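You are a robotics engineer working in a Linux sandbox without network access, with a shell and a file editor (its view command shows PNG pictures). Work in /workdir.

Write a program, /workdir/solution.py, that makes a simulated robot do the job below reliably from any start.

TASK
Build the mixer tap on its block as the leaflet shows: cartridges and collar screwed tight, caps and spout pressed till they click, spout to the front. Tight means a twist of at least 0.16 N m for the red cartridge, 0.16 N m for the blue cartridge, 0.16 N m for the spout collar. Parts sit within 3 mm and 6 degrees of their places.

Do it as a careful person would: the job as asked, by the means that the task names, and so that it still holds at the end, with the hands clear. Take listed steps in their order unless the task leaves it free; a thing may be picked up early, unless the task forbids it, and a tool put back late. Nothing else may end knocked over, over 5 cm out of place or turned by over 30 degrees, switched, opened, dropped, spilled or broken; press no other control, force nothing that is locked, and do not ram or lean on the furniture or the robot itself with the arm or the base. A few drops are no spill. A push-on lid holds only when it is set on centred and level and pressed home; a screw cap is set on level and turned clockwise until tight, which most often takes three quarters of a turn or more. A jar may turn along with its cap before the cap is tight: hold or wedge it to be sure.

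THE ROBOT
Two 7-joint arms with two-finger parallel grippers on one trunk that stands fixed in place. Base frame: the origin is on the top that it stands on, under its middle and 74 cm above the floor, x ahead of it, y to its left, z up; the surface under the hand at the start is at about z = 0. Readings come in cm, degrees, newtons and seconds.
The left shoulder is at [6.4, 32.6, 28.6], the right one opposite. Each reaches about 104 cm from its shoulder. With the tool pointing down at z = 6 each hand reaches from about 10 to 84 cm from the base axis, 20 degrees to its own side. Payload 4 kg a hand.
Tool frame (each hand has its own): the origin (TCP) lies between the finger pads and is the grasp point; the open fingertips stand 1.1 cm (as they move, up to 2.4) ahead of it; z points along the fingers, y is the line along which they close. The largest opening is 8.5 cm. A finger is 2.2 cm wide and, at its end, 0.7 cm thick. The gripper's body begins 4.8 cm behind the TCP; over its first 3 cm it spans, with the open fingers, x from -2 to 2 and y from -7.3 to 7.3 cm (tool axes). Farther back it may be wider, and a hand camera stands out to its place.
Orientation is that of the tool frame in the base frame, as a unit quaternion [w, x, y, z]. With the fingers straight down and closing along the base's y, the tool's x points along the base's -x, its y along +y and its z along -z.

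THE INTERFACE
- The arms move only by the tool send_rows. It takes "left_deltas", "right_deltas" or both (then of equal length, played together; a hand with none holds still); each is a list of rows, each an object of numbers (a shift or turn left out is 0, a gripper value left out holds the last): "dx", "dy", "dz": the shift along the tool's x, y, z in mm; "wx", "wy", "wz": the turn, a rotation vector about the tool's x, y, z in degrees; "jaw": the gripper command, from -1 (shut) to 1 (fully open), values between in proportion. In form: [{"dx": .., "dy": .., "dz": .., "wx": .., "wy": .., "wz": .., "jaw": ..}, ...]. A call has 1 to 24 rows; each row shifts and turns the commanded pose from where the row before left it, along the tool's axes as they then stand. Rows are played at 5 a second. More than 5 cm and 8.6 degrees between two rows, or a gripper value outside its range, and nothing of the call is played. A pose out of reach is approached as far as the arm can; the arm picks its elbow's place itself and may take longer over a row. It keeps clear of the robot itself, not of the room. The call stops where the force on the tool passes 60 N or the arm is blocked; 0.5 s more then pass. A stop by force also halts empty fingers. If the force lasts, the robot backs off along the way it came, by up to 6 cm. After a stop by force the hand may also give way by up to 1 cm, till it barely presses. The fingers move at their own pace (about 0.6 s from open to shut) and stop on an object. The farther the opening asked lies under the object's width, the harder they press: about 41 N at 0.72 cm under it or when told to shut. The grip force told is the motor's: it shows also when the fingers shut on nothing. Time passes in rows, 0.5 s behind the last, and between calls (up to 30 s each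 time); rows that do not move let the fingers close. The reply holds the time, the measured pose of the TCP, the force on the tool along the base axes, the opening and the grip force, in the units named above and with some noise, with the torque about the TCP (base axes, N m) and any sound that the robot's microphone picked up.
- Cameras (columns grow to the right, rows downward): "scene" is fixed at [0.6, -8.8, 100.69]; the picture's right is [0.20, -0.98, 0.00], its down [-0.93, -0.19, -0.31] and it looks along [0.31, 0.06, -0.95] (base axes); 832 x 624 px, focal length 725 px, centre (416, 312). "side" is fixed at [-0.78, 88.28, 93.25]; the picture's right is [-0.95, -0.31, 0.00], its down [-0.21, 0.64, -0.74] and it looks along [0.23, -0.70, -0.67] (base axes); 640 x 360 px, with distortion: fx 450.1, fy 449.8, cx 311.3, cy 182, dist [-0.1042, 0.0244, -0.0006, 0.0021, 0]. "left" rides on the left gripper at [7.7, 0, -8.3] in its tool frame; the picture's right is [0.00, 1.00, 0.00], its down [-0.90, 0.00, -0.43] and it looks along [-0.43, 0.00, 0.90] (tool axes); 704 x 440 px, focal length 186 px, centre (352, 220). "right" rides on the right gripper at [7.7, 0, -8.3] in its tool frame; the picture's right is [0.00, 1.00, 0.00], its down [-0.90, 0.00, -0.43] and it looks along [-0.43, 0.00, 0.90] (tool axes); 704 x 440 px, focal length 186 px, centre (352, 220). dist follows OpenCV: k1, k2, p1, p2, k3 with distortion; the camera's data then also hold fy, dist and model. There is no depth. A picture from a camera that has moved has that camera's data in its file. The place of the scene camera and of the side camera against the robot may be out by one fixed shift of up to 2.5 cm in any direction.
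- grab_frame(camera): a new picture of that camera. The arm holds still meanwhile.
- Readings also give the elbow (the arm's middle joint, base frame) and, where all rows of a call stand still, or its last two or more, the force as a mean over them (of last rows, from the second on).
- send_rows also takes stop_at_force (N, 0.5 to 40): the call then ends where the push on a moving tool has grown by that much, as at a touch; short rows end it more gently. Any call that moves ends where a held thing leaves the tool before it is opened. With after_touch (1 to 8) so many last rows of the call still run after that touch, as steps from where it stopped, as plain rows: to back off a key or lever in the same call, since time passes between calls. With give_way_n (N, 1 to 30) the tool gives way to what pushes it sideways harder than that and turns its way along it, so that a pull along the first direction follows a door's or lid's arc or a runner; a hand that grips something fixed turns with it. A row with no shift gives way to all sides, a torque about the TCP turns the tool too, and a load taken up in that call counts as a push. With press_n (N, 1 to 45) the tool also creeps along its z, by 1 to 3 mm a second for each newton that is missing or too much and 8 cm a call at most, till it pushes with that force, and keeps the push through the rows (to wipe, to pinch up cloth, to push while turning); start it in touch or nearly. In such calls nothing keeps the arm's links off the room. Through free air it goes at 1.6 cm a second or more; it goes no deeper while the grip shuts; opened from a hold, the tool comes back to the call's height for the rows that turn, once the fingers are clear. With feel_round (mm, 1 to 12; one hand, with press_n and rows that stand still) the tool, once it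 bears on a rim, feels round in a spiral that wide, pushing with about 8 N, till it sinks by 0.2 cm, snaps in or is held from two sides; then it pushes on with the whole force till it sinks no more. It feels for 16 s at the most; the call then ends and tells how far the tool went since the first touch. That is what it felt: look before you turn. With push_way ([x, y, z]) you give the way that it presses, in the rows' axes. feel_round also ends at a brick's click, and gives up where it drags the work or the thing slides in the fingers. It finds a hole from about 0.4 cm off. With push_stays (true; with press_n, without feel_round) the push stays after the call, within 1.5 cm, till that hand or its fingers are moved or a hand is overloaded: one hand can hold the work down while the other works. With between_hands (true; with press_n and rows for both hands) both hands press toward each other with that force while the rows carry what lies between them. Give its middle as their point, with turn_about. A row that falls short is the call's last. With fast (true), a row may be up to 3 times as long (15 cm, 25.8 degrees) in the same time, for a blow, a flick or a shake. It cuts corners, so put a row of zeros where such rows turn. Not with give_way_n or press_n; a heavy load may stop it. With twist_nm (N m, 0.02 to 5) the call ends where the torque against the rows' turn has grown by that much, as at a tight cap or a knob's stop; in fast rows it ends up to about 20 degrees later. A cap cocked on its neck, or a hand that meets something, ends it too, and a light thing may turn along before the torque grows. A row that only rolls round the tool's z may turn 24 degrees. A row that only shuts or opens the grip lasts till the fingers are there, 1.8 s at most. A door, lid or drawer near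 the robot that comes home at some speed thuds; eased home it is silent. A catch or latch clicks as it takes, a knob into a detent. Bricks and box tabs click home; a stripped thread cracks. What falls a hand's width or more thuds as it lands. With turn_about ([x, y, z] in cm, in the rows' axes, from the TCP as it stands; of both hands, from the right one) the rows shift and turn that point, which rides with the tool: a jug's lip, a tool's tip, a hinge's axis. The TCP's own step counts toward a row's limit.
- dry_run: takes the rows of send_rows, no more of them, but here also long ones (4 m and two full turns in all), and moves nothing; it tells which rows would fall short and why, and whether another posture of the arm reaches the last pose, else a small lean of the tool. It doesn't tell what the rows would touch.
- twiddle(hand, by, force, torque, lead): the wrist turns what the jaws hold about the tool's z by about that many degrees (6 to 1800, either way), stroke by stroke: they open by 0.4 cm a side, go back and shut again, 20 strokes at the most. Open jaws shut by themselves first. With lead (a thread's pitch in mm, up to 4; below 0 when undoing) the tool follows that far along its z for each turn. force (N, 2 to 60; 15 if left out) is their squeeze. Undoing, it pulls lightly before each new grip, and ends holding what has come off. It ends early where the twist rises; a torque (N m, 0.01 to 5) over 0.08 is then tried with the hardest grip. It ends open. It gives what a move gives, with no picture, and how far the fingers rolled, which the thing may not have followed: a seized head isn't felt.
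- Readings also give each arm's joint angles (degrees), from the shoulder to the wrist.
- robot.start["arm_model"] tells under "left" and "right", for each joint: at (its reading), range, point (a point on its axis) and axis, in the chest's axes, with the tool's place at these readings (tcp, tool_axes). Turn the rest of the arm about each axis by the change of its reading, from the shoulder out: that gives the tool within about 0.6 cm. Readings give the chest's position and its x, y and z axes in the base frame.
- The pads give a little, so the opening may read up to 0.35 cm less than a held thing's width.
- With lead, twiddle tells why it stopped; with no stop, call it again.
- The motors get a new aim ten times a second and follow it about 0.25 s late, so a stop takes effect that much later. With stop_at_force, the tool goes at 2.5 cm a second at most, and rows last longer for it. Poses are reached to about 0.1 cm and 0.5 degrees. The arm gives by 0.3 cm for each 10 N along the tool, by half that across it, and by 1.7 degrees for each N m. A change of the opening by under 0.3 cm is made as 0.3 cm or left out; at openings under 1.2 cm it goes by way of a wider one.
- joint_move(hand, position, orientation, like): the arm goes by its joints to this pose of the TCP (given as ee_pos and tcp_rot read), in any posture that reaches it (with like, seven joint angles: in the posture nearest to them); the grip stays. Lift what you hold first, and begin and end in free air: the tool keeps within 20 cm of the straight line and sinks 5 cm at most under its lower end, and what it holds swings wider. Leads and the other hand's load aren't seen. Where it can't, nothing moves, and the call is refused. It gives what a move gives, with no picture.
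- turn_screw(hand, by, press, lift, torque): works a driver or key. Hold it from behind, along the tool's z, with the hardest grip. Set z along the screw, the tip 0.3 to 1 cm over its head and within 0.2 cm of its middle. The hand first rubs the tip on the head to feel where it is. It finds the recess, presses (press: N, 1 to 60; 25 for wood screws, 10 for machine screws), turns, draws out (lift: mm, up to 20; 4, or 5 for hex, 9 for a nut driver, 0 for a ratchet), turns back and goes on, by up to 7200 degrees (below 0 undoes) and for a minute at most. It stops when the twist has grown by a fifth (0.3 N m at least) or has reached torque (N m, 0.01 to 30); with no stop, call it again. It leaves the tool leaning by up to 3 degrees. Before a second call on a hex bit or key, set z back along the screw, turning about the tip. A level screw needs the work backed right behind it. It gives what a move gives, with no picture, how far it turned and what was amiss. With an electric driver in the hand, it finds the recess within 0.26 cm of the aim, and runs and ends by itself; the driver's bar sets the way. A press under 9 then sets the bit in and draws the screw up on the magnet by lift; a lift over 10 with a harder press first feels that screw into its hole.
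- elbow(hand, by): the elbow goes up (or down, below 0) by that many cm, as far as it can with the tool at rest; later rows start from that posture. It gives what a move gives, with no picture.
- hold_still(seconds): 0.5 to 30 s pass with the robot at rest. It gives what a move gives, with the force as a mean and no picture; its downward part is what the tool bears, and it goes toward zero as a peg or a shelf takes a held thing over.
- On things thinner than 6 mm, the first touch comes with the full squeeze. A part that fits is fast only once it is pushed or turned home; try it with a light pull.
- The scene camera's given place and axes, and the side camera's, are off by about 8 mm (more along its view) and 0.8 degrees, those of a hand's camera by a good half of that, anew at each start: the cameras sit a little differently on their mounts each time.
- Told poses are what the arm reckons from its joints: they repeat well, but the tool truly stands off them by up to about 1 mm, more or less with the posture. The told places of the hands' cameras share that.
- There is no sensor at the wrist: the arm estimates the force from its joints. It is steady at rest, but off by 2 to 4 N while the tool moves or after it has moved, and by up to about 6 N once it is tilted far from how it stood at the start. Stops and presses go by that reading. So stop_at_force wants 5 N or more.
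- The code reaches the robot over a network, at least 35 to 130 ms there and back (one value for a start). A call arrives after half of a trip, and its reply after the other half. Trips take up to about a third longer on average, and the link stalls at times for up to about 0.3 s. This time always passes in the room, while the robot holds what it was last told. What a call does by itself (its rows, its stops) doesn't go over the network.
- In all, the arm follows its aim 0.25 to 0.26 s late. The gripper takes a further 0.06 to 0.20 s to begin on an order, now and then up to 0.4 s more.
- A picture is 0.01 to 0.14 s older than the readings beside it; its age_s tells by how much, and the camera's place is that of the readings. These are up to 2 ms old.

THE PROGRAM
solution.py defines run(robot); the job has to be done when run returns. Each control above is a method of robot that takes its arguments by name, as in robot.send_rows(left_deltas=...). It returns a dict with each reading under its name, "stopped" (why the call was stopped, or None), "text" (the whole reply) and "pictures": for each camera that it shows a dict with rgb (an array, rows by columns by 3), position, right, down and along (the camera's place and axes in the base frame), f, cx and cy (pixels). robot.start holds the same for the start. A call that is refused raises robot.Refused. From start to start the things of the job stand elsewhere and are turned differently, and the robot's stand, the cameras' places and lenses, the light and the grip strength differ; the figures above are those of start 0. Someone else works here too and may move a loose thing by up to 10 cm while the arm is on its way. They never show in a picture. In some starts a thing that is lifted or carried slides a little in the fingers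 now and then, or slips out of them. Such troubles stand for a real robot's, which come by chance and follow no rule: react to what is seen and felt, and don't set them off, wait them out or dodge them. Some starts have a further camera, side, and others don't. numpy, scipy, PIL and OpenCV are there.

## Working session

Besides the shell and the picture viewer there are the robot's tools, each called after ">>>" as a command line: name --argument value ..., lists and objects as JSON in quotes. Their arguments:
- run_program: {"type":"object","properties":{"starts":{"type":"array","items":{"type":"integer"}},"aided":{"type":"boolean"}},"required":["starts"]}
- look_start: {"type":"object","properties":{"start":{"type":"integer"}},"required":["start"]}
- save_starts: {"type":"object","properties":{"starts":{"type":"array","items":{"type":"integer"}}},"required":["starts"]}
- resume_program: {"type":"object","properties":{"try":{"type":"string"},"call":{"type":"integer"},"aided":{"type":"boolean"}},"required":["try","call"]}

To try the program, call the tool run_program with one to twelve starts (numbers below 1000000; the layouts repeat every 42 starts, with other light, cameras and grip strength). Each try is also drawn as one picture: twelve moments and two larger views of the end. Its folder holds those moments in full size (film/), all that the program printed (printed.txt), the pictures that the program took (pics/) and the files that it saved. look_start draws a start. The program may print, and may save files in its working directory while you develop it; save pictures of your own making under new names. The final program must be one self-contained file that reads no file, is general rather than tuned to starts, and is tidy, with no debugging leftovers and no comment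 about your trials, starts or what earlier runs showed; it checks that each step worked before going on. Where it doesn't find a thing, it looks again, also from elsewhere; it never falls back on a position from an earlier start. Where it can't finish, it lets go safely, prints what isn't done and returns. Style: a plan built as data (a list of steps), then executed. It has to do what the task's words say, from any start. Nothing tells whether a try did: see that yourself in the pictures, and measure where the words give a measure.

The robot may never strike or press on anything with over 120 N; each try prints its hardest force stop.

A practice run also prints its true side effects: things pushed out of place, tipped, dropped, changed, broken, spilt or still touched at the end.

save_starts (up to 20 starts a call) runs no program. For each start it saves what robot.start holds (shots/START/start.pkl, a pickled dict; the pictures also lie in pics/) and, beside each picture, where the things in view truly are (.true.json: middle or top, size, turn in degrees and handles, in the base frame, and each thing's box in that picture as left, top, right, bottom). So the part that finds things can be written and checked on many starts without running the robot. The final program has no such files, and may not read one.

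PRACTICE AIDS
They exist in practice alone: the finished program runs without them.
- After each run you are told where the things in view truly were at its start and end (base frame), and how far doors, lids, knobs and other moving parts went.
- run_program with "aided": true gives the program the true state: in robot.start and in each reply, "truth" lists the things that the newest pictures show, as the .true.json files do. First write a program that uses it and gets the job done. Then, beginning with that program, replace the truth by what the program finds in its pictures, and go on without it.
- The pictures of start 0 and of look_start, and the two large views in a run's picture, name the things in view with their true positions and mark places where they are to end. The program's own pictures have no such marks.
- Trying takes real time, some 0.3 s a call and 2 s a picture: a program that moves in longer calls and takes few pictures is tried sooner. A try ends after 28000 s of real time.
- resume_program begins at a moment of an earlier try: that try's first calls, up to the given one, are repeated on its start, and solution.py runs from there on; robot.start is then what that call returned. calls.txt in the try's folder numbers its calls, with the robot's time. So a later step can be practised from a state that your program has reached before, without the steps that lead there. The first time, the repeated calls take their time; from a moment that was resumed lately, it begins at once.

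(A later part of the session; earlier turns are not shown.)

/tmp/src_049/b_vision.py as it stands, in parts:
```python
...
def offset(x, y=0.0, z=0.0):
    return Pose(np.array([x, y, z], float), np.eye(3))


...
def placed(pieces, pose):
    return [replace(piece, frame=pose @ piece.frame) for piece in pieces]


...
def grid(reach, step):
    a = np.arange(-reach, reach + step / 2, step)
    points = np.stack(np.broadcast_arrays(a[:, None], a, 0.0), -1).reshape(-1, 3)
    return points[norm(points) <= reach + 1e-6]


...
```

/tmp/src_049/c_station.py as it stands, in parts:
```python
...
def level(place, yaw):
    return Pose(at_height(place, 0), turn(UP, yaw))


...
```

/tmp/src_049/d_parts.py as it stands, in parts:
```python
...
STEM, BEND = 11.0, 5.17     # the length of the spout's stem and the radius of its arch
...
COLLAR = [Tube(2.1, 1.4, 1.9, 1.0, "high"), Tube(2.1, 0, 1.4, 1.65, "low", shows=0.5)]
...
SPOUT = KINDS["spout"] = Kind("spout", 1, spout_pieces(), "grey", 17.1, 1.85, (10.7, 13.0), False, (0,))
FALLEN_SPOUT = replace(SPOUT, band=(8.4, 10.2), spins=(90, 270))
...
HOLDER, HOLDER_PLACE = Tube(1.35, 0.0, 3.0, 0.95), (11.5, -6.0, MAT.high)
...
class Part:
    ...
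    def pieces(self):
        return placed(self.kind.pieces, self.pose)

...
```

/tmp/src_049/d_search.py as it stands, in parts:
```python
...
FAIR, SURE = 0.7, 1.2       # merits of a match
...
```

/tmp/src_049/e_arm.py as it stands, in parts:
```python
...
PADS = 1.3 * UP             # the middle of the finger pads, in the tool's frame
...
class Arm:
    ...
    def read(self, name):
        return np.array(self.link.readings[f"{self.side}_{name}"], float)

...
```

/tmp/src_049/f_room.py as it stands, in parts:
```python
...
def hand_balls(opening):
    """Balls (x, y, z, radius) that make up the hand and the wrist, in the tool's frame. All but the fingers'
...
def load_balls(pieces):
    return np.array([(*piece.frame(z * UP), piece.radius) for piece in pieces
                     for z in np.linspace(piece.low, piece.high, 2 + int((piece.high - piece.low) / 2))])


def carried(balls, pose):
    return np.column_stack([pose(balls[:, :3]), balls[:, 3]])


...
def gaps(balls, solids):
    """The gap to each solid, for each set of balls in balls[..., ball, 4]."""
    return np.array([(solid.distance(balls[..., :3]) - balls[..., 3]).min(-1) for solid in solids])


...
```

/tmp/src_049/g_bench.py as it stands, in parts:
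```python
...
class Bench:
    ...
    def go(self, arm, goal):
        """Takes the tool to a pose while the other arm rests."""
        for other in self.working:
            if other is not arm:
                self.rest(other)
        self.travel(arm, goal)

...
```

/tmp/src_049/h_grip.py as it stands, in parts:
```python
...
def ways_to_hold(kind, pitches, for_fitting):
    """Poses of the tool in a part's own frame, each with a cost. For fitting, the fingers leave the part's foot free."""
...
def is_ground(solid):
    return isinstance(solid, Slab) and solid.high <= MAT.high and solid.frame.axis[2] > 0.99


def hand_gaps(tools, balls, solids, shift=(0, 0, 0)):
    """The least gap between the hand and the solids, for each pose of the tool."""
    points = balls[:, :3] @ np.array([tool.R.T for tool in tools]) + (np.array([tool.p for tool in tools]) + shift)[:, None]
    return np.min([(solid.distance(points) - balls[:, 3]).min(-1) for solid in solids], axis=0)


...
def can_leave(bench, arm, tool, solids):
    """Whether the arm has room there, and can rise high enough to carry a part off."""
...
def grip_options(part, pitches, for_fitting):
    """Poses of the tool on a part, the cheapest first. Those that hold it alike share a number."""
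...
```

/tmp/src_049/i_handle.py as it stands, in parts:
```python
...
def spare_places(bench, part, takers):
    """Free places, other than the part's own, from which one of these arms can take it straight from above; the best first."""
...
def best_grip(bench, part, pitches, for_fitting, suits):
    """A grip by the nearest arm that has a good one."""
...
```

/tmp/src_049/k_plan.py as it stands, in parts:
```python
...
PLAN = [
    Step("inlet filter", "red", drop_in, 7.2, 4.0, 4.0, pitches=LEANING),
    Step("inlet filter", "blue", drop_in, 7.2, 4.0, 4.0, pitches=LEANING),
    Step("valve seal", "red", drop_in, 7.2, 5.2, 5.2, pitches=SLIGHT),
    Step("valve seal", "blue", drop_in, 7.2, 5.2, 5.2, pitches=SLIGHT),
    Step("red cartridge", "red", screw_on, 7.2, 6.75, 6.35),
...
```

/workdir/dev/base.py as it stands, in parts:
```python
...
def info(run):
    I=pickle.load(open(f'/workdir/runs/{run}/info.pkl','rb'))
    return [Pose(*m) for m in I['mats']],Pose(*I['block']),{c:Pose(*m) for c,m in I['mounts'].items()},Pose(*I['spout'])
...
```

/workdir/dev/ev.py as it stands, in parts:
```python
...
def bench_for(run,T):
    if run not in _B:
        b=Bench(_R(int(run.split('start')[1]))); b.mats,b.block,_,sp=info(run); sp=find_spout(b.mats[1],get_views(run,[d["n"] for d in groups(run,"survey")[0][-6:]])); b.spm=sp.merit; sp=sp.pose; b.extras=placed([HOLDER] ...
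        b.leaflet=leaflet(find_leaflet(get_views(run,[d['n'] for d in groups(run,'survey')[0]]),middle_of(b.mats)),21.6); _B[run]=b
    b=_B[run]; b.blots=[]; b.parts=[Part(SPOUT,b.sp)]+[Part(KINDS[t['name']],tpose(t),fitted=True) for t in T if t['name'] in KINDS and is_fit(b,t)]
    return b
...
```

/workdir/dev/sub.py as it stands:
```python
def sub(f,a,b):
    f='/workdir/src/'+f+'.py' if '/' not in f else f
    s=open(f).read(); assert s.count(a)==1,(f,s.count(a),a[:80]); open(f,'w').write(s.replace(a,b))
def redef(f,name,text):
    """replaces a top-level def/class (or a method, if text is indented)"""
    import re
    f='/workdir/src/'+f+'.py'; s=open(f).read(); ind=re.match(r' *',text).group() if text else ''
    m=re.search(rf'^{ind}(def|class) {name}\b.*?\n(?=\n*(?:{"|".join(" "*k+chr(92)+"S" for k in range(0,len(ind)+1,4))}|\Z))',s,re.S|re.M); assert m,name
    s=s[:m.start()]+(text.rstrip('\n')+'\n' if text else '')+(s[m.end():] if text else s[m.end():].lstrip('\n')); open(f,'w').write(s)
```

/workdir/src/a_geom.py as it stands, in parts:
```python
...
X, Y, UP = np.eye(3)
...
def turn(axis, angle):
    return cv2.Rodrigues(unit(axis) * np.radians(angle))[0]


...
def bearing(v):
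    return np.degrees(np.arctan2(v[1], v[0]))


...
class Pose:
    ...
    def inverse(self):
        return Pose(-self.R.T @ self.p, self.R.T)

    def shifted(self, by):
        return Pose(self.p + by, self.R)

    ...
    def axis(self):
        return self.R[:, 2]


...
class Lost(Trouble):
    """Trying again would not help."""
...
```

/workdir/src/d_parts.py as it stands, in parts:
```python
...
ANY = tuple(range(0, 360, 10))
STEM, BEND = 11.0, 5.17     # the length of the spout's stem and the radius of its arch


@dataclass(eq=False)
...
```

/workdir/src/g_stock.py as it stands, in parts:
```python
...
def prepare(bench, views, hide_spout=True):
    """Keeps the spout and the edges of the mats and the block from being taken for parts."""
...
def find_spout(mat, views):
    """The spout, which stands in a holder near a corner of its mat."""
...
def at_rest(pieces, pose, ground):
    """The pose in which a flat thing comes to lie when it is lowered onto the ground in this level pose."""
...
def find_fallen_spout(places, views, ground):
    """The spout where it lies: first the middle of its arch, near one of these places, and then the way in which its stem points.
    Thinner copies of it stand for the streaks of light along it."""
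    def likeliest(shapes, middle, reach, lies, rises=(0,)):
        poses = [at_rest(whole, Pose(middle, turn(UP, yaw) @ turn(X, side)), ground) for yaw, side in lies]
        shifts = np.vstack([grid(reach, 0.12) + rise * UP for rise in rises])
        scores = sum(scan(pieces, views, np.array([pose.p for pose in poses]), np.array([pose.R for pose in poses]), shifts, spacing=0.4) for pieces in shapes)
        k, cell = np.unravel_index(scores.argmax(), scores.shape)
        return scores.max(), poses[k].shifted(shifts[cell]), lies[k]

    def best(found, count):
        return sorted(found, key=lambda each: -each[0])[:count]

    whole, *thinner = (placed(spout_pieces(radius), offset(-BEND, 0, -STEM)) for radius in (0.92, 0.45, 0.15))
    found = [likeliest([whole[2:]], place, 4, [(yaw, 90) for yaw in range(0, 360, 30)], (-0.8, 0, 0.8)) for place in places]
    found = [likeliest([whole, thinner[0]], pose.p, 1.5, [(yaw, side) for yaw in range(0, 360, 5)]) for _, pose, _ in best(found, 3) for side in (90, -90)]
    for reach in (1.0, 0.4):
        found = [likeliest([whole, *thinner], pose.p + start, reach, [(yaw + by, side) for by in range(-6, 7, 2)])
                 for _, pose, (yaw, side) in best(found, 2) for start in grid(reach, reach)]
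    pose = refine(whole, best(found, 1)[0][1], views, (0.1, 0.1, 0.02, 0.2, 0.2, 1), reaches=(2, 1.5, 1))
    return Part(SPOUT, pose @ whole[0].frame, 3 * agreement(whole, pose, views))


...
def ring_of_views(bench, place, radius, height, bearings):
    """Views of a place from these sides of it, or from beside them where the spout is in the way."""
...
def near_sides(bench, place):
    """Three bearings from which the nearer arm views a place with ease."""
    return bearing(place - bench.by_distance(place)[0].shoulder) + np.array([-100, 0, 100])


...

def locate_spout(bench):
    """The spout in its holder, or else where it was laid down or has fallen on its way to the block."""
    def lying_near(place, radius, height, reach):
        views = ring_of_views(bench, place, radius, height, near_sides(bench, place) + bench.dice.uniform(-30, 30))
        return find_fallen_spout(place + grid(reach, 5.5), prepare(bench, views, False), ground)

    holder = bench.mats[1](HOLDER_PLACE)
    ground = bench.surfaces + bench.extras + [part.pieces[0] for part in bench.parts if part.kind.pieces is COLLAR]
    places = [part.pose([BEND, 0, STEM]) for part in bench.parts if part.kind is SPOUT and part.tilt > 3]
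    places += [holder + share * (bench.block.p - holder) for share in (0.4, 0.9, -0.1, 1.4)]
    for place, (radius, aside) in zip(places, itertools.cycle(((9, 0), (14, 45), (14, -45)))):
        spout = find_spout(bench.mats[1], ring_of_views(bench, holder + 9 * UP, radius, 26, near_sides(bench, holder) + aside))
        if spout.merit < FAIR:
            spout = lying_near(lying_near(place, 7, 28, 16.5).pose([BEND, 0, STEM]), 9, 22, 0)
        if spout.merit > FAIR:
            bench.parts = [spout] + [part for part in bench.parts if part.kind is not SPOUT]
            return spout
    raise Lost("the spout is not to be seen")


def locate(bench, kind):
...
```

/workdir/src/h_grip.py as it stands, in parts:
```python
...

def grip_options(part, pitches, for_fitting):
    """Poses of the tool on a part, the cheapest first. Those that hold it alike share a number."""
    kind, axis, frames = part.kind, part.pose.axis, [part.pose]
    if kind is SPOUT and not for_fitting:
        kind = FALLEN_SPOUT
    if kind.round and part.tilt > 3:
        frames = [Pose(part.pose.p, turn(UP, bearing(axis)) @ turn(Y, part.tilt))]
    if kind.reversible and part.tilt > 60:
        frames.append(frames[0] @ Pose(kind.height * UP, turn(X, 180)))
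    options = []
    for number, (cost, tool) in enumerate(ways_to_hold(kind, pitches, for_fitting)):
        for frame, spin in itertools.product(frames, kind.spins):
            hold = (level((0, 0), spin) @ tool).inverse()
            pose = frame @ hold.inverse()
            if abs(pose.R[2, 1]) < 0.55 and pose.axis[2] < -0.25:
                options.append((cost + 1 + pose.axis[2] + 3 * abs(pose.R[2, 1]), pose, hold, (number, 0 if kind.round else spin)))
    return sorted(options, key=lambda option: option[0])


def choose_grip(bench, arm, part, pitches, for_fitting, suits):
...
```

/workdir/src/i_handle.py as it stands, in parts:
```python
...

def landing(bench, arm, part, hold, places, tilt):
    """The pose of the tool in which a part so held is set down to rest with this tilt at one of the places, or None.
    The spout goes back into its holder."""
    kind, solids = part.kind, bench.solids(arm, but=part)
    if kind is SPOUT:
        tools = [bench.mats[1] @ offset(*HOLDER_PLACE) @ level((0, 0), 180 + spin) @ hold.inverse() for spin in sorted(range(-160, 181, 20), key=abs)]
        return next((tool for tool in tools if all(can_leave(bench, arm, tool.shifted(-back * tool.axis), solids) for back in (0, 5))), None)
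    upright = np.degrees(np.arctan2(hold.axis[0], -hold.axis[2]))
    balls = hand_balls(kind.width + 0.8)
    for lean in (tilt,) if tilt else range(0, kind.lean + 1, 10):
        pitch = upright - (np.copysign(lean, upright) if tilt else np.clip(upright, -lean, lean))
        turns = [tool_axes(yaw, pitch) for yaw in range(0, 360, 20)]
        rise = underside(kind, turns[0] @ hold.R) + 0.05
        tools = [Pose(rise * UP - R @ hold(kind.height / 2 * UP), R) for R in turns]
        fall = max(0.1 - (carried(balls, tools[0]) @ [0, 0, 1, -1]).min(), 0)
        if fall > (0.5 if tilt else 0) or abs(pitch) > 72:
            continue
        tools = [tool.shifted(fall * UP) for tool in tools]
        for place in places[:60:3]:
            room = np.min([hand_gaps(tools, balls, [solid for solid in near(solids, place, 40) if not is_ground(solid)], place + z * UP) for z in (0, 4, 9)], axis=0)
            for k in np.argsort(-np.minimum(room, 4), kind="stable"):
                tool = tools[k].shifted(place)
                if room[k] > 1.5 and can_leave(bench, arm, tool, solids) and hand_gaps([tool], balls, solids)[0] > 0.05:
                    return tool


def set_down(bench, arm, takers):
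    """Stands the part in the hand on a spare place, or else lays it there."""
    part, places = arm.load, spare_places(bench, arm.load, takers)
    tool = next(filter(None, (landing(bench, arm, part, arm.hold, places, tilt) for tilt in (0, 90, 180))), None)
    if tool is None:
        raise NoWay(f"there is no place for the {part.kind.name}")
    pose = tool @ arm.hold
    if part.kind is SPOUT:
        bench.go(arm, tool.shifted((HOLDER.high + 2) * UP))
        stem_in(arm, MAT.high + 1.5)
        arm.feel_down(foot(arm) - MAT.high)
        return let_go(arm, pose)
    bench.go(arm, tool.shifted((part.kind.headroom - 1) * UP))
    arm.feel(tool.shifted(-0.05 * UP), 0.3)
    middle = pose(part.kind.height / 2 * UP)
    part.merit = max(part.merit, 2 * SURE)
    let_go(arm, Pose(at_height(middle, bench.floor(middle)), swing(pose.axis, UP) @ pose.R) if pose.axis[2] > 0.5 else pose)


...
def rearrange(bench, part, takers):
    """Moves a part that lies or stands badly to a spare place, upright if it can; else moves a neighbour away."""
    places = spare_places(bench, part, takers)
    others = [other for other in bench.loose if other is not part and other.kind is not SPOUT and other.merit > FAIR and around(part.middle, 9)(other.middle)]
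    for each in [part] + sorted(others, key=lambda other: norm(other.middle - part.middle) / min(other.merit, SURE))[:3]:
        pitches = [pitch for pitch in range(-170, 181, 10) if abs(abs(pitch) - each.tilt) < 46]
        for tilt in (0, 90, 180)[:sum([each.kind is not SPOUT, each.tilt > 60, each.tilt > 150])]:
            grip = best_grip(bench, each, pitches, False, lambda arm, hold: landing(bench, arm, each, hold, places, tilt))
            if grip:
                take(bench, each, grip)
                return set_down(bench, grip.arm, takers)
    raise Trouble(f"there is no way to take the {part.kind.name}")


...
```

View /tmp/a.png

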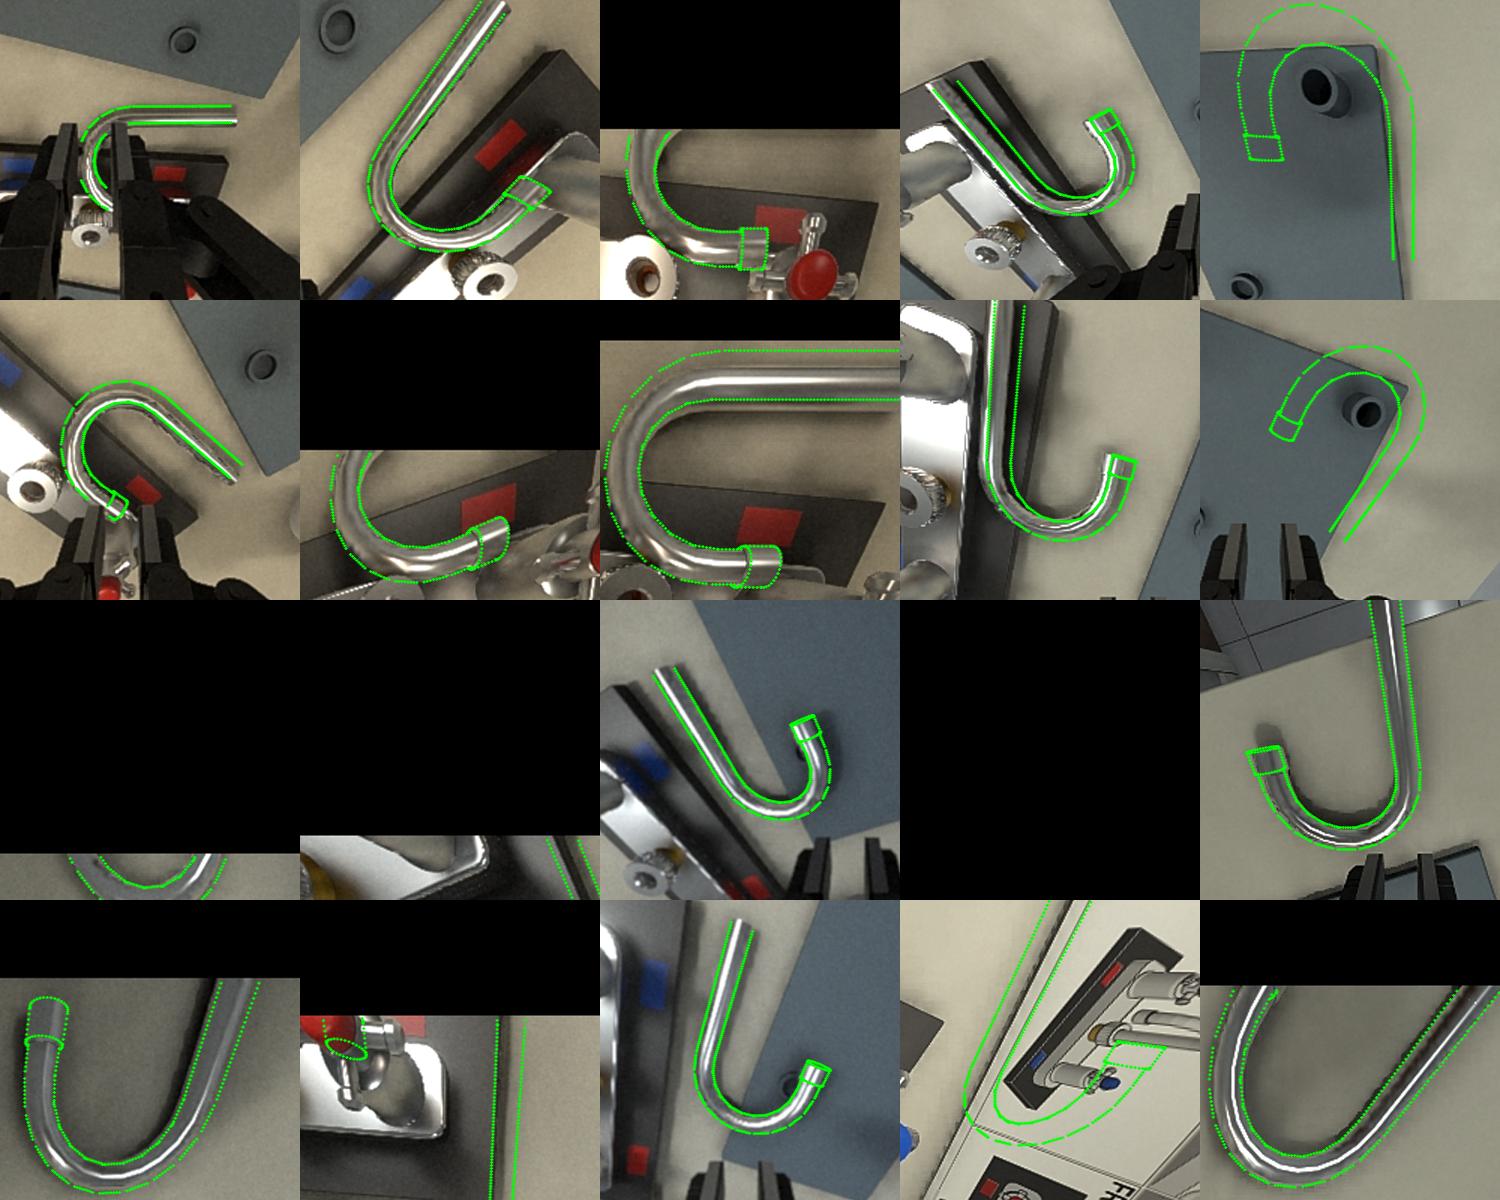

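```bash
cd /workdir && cat > /tmp/p.py <<'E'
exec(open('/workdir/dev/sub.py').read())
redef('g_stock','locate_spout','''def locate_spout(bench):
    """The spout in its holder, or else where it was laid down or has fallen on its way to the block."""
    def views_of(place, radius, height):
        return prepare(bench, ring_of_views(bench, place, radius, height, near_sides(bench, place) + bench.dice.uniform(-30, 30)), False)

    holder = bench.mats[1](HOLDER_PLACE)
    ground = bench.surfaces + bench.extras + [part.pieces[0] for part in bench.parts if part.kind.pieces is COLLAR]
    places = [part.pose(ARCH) for part in bench.parts if part.kind is SPOUT and part.tilt > 3]
    places += [holder + share * (bench.block.p - holder) for share in (0.4, -0.2, 0.9, 1.4)]
    for place, (radius, aside) in zip(places, itertools.cycle(((9, 0), (14, 45), (14, -45)))):
        spout = find_spout(bench.mats[1], ring_of_views(bench, holder + 9 * UP, radius, 26, near_sides(bench, holder) + aside))
        if spout.merit < FAIR:
            views = views_of(place, 7, 28)
            arch = find_fallen_spout(place + grid(22, 5.5), views, ground).pose(ARCH)
            spout = find_fallen_spout([arch], views + views_of(arch, 9, 22), ground)
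        if spout.merit > FAIR:
            bench.parts = [spout] + [part for part in bench.parts if part.kind is not SPOUT]
            return spout
    raise Lost("the spout is not to be seen")
''')
sub('g_stock','offset(-BEND, 0, -STEM))','offset(*-ARCH))')
sub('d_parts','''radius of its arch
''','''radius of its arch
ARCH = np.array([BEND, 0, STEM])
''')
redef('h_grip','grip_options','''def grip_options(part, pitches, for_fitting):
    """Poses of the tool on a part, the cheapest first. Those that hold it alike share a number."""
    kind, frames, stretches = part.kind, [part.pose], [offset(0)]
    if kind is SPOUT and not for_fitting:
        kind = FALLEN_SPOUT
        stretches += [Pose(ARCH, turn(Y, angle)) @ offset(-BEND, 0, -np.mean(kind.band)) for angle in range(20, 171, 30)]
    if kind.round and part.tilt > 3:
        frames = [Pose(part.pose.p, turn(UP, bearing(part.pose.axis)) @ turn(Y, part.tilt))]
    if kind.reversible and part.tilt > 60:
        frames.append(frames[0] @ Pose(kind.height * UP, turn(X, 180)))
    options = []
    for number, ((cost, tool), stretch) in enumerate(itertools.product(ways_to_hold(kind, pitches, for_fitting), stretches)):
        for frame, spin in itertools.product(frames, kind.spins):
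            hold = (stretch @ level((0, 0), spin) @ tool).inverse()
            pose = frame @ hold.inverse()
            if abs(pose.R[2, 1]) < 0.55 and pose.axis[2] < -0.25:
                options.append((cost + 1 + pose.axis[2] + 3 * abs(pose.R[2, 1]), pose, hold, (number, 0 if kind.round else spin)))
    return sorted(options, key=lambda option: option[0])
''')
sub('i_handle','''def landing(bench, arm, part, hold, places, tilt):
    """The pose of the tool in which a part so held is set down to rest with this tilt at one of the places, or None.
    The spout goes back into its holder."""
    kind, solids = part.kind, bench.solids(arm, but=part)
    if kind is SPOUT:
        tools = [bench.mats[1] @ offset(*HOLDER_PLACE) @ level((0, 0), 180 + spin) @ hold.inverse() for spin in sorted(range(-160, 181, 20), key=abs)]
        return next((tool for tool in tools if all(can_leave(bench, arm, tool.shifted(-back * tool.axis), solids) for back in (0, 5))), None)
''','''def spout_landings(bench, arm, hold, places, tilt, solids):
    """Poses of the tool in which the spout is laid flat, or is stood in its holder if it is held by the stem."""
    if tilt:
        balls, obstacles = load_balls(SPOUT.pieces), [solid for solid in solids if not is_ground(solid)]
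        for place, yaw, side in itertools.product(places[:60:3], range(0, 360, 30), (90, -90)):
            pose = Pose(place + 1.2 * UP, turn(UP, yaw) @ turn(X, side)) @ offset(0, 0, -np.mean(FALLEN_SPOUT.band))
            tool, spout = pose @ hold.inverse(), carried(balls, pose)
            if (tool.axis[2] < -0.5 and gaps(spout, obstacles).min() > 1.5 and gaps(spout, solids).min() > 0
                    and hand_gaps([tool], hand_balls(SPOUT.width + 0.8), solids)[0] > 0.05 and can_leave(bench, arm, tool, solids)):
                yield tool
    elif hold.inverse()(PADS)[0] < 0.15 or hold.axis[2] < -0.9:
        for spin in sorted(range(-160, 181, 20), key=abs):
            tool = bench.mats[1] @ offset(*HOLDER_PLACE) @ level((0, 0), 180 + spin) @ hold.inverse()
            if all(can_leave(bench, arm, tool.shifted(-back * tool.axis), solids) for back in (0, 5)):
                yield tool


def landing(bench, arm, part, hold, places, tilt):
    """The pose of the tool in which a part so held is set down to rest with this tilt at one of the places, or None."""
    kind, solids = part.kind, bench.solids(arm, but=part)
    if kind is SPOUT:
        return next(spout_landings(bench, arm, hold, places, tilt, solids), None)
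''')
sub('i_handle','''    if part.kind is SPOUT:
        bench.go(arm, tool.shifted((HOLDER''','''    if part.kind is SPOUT and pose.axis[2] > 0.5:
        bench.go(arm, tool.shifted((HOLDER''')
sub('i_handle','[:sum([each.kind is not SPOUT, each.tilt > 60, each.tilt > 150])]','[:(each.kind is not SPOUT or each.tilt > 60) + (each.tilt > 60) * (1 + (each.tilt > 150))]')
E
python3 /tmp/p.py; python3 - <<'E'
exec(open('/workdir/dev/sub.py').read())
sub('i_handle','''        for tilt in (0, 90, 180)[:(each.kind is not SPOUT or each.tilt > 60) + (each.tilt > 60) * (1 + (each.tilt > 150))]:''',
'''        for tilt in (0, 90, 180) if each.tilt > 150 else (0, 90) if each.tilt > 60 else () if each.kind is SPOUT else (0,):''')
E
cat > dev/e26.py <<'E'
exec(open('/workdir/dev/ev.py').read())
rng=np.random.default_rng(1); P=lambda p:[q for q in range(-170,181,10) if abs(abs(q)-p.tilt)<46]
for run in sys.argv[1:]:
    b=bench_for(run,[]); b.working=[a for a in b.arms if a.side in info(run)[2]]
    for a in b.arms: a.block=b.block
    fit=[Part(s.kind,s.place(a,0,s.home),fitted=True) for s in PLAN[:-1]]; G=b.surfaces+b.extras+[fit[-1].pieces[0]]; whole=placed(SPOUT.pieces,offset(*-ARCH)); out=[]
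    while len(out)<10:
        h=b.mats[1](HOLDER_PLACE); c=h+rng.uniform(0.3,.9)*(b.block.p-h)+rng.normal(0,4,3)
        p=Part(SPOUT,at_rest(whole,Pose(c,turn(UP,rng.uniform(0,360))@turn(X,rng.choice([90,-90]))),G)@offset(*-ARCH)); b.parts=[p]+fit; t=time.time()
        if gaps(load_balls(p.pieces),[q for f in fit for q in f.pieces]).min()<-.3: continue
        places=spare_places(b,p,b.working); s=''
        for k in range(3):
            for tilt in (0,90):
                g=best_grip(b,p,P(p),False,lambda a,h:landing(b,a,p,h,places,tilt))
                if g: break
            if not g: s+=f'NONE(t{p.tilt:.0f})'; break
            s+=g.arm.side[0]+('H' if not tilt else 'L')+f'{g.cost:.1f}'
            if not tilt: break
            p.pose=landing(b,g.arm,p,g.hold,places,90)@g.hold
        out.append(s+f'/{time.time()-t:.0f}s')
    print(run,*out)
E
(timeout 550 python3 dev/e26.py 049_start43 049_start33 > /tmp/a.txt 2>&1 & timeout 550 python3 dev/e26.py 041_start26 049_start38 > /tmp/b.txt 2>&1; wait; cat /tmp/a.txt /tmp/b.txt | tail -20)
```

```text
049_start43 rH3.1/2s rH2.4/2s rH3.6/3s rH3.0/1s rL2.4lH2.4/6s rH2.1/1s lH3.8/2s lH3.9/2s lH2.4/2s rH2.9/2s
049_start33 rH3.0/1s rH3.8/2s rL2.6lH2.4/15s rH3.7/3s rH3.5/3s rH2.2/3s rH2.5/2s lH4.5/5s lH3.2/2s lH2.5/1s
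041_start26 rH3.7/2s rH2.1/3s rH2.8/4s rH2.8/1s lH5.7/3s lH2.6/1s lH4.0/4s rL2.3lH2.4/5s rL3.2lH2.4/3s rH3.8/3s
049_start38 rH2.1/1s rH3.4/2s lL2.2lH2.4/9s lH3.3/2s rH4.3/4s lH5.1/5s rH2.6/2s rH2.7/2s lH3.6/4s lH3.6/2s
```

```bash
cd /workdir; wc -l src/*.py; cat dev/mk.sh; cat dev/keep.sh; ls; ls tries | tail -8; df -h . | tail -1
```

```text
   107 src/a_geom.py
   340 src/b_vision.py
   159 src/c_station.py
   106 src/d_parts.py
   194 src/d_search.py
   199 src/e_arm.py
   115 src/f_room.py
   199 src/g_bench.py
   249 src/g_stock.py
   107 src/h_grip.py
   206 src/i_handle.py
   282 src/j_fit.py
    91 src/k_plan.py
  2354 total
cd /workdir; cat src/*.py dev/logger.py "$@" > solution.py; python3 -c "import ast;ast.parse(open('solution.py').read())"
cd /workdir; for r in "$@"; do mkdir -p data/$r; cp -l runs/$r/pics/*t.png runs/$r/pics/*scene.png data/$r/ 2>/dev/null; done; du -sh data
data
dev
pics
runs
shots
solution.py
src
start0
/dev/vda        252G   13G   69G  16% /ls: cannot access 'tries': No such file or directory
```

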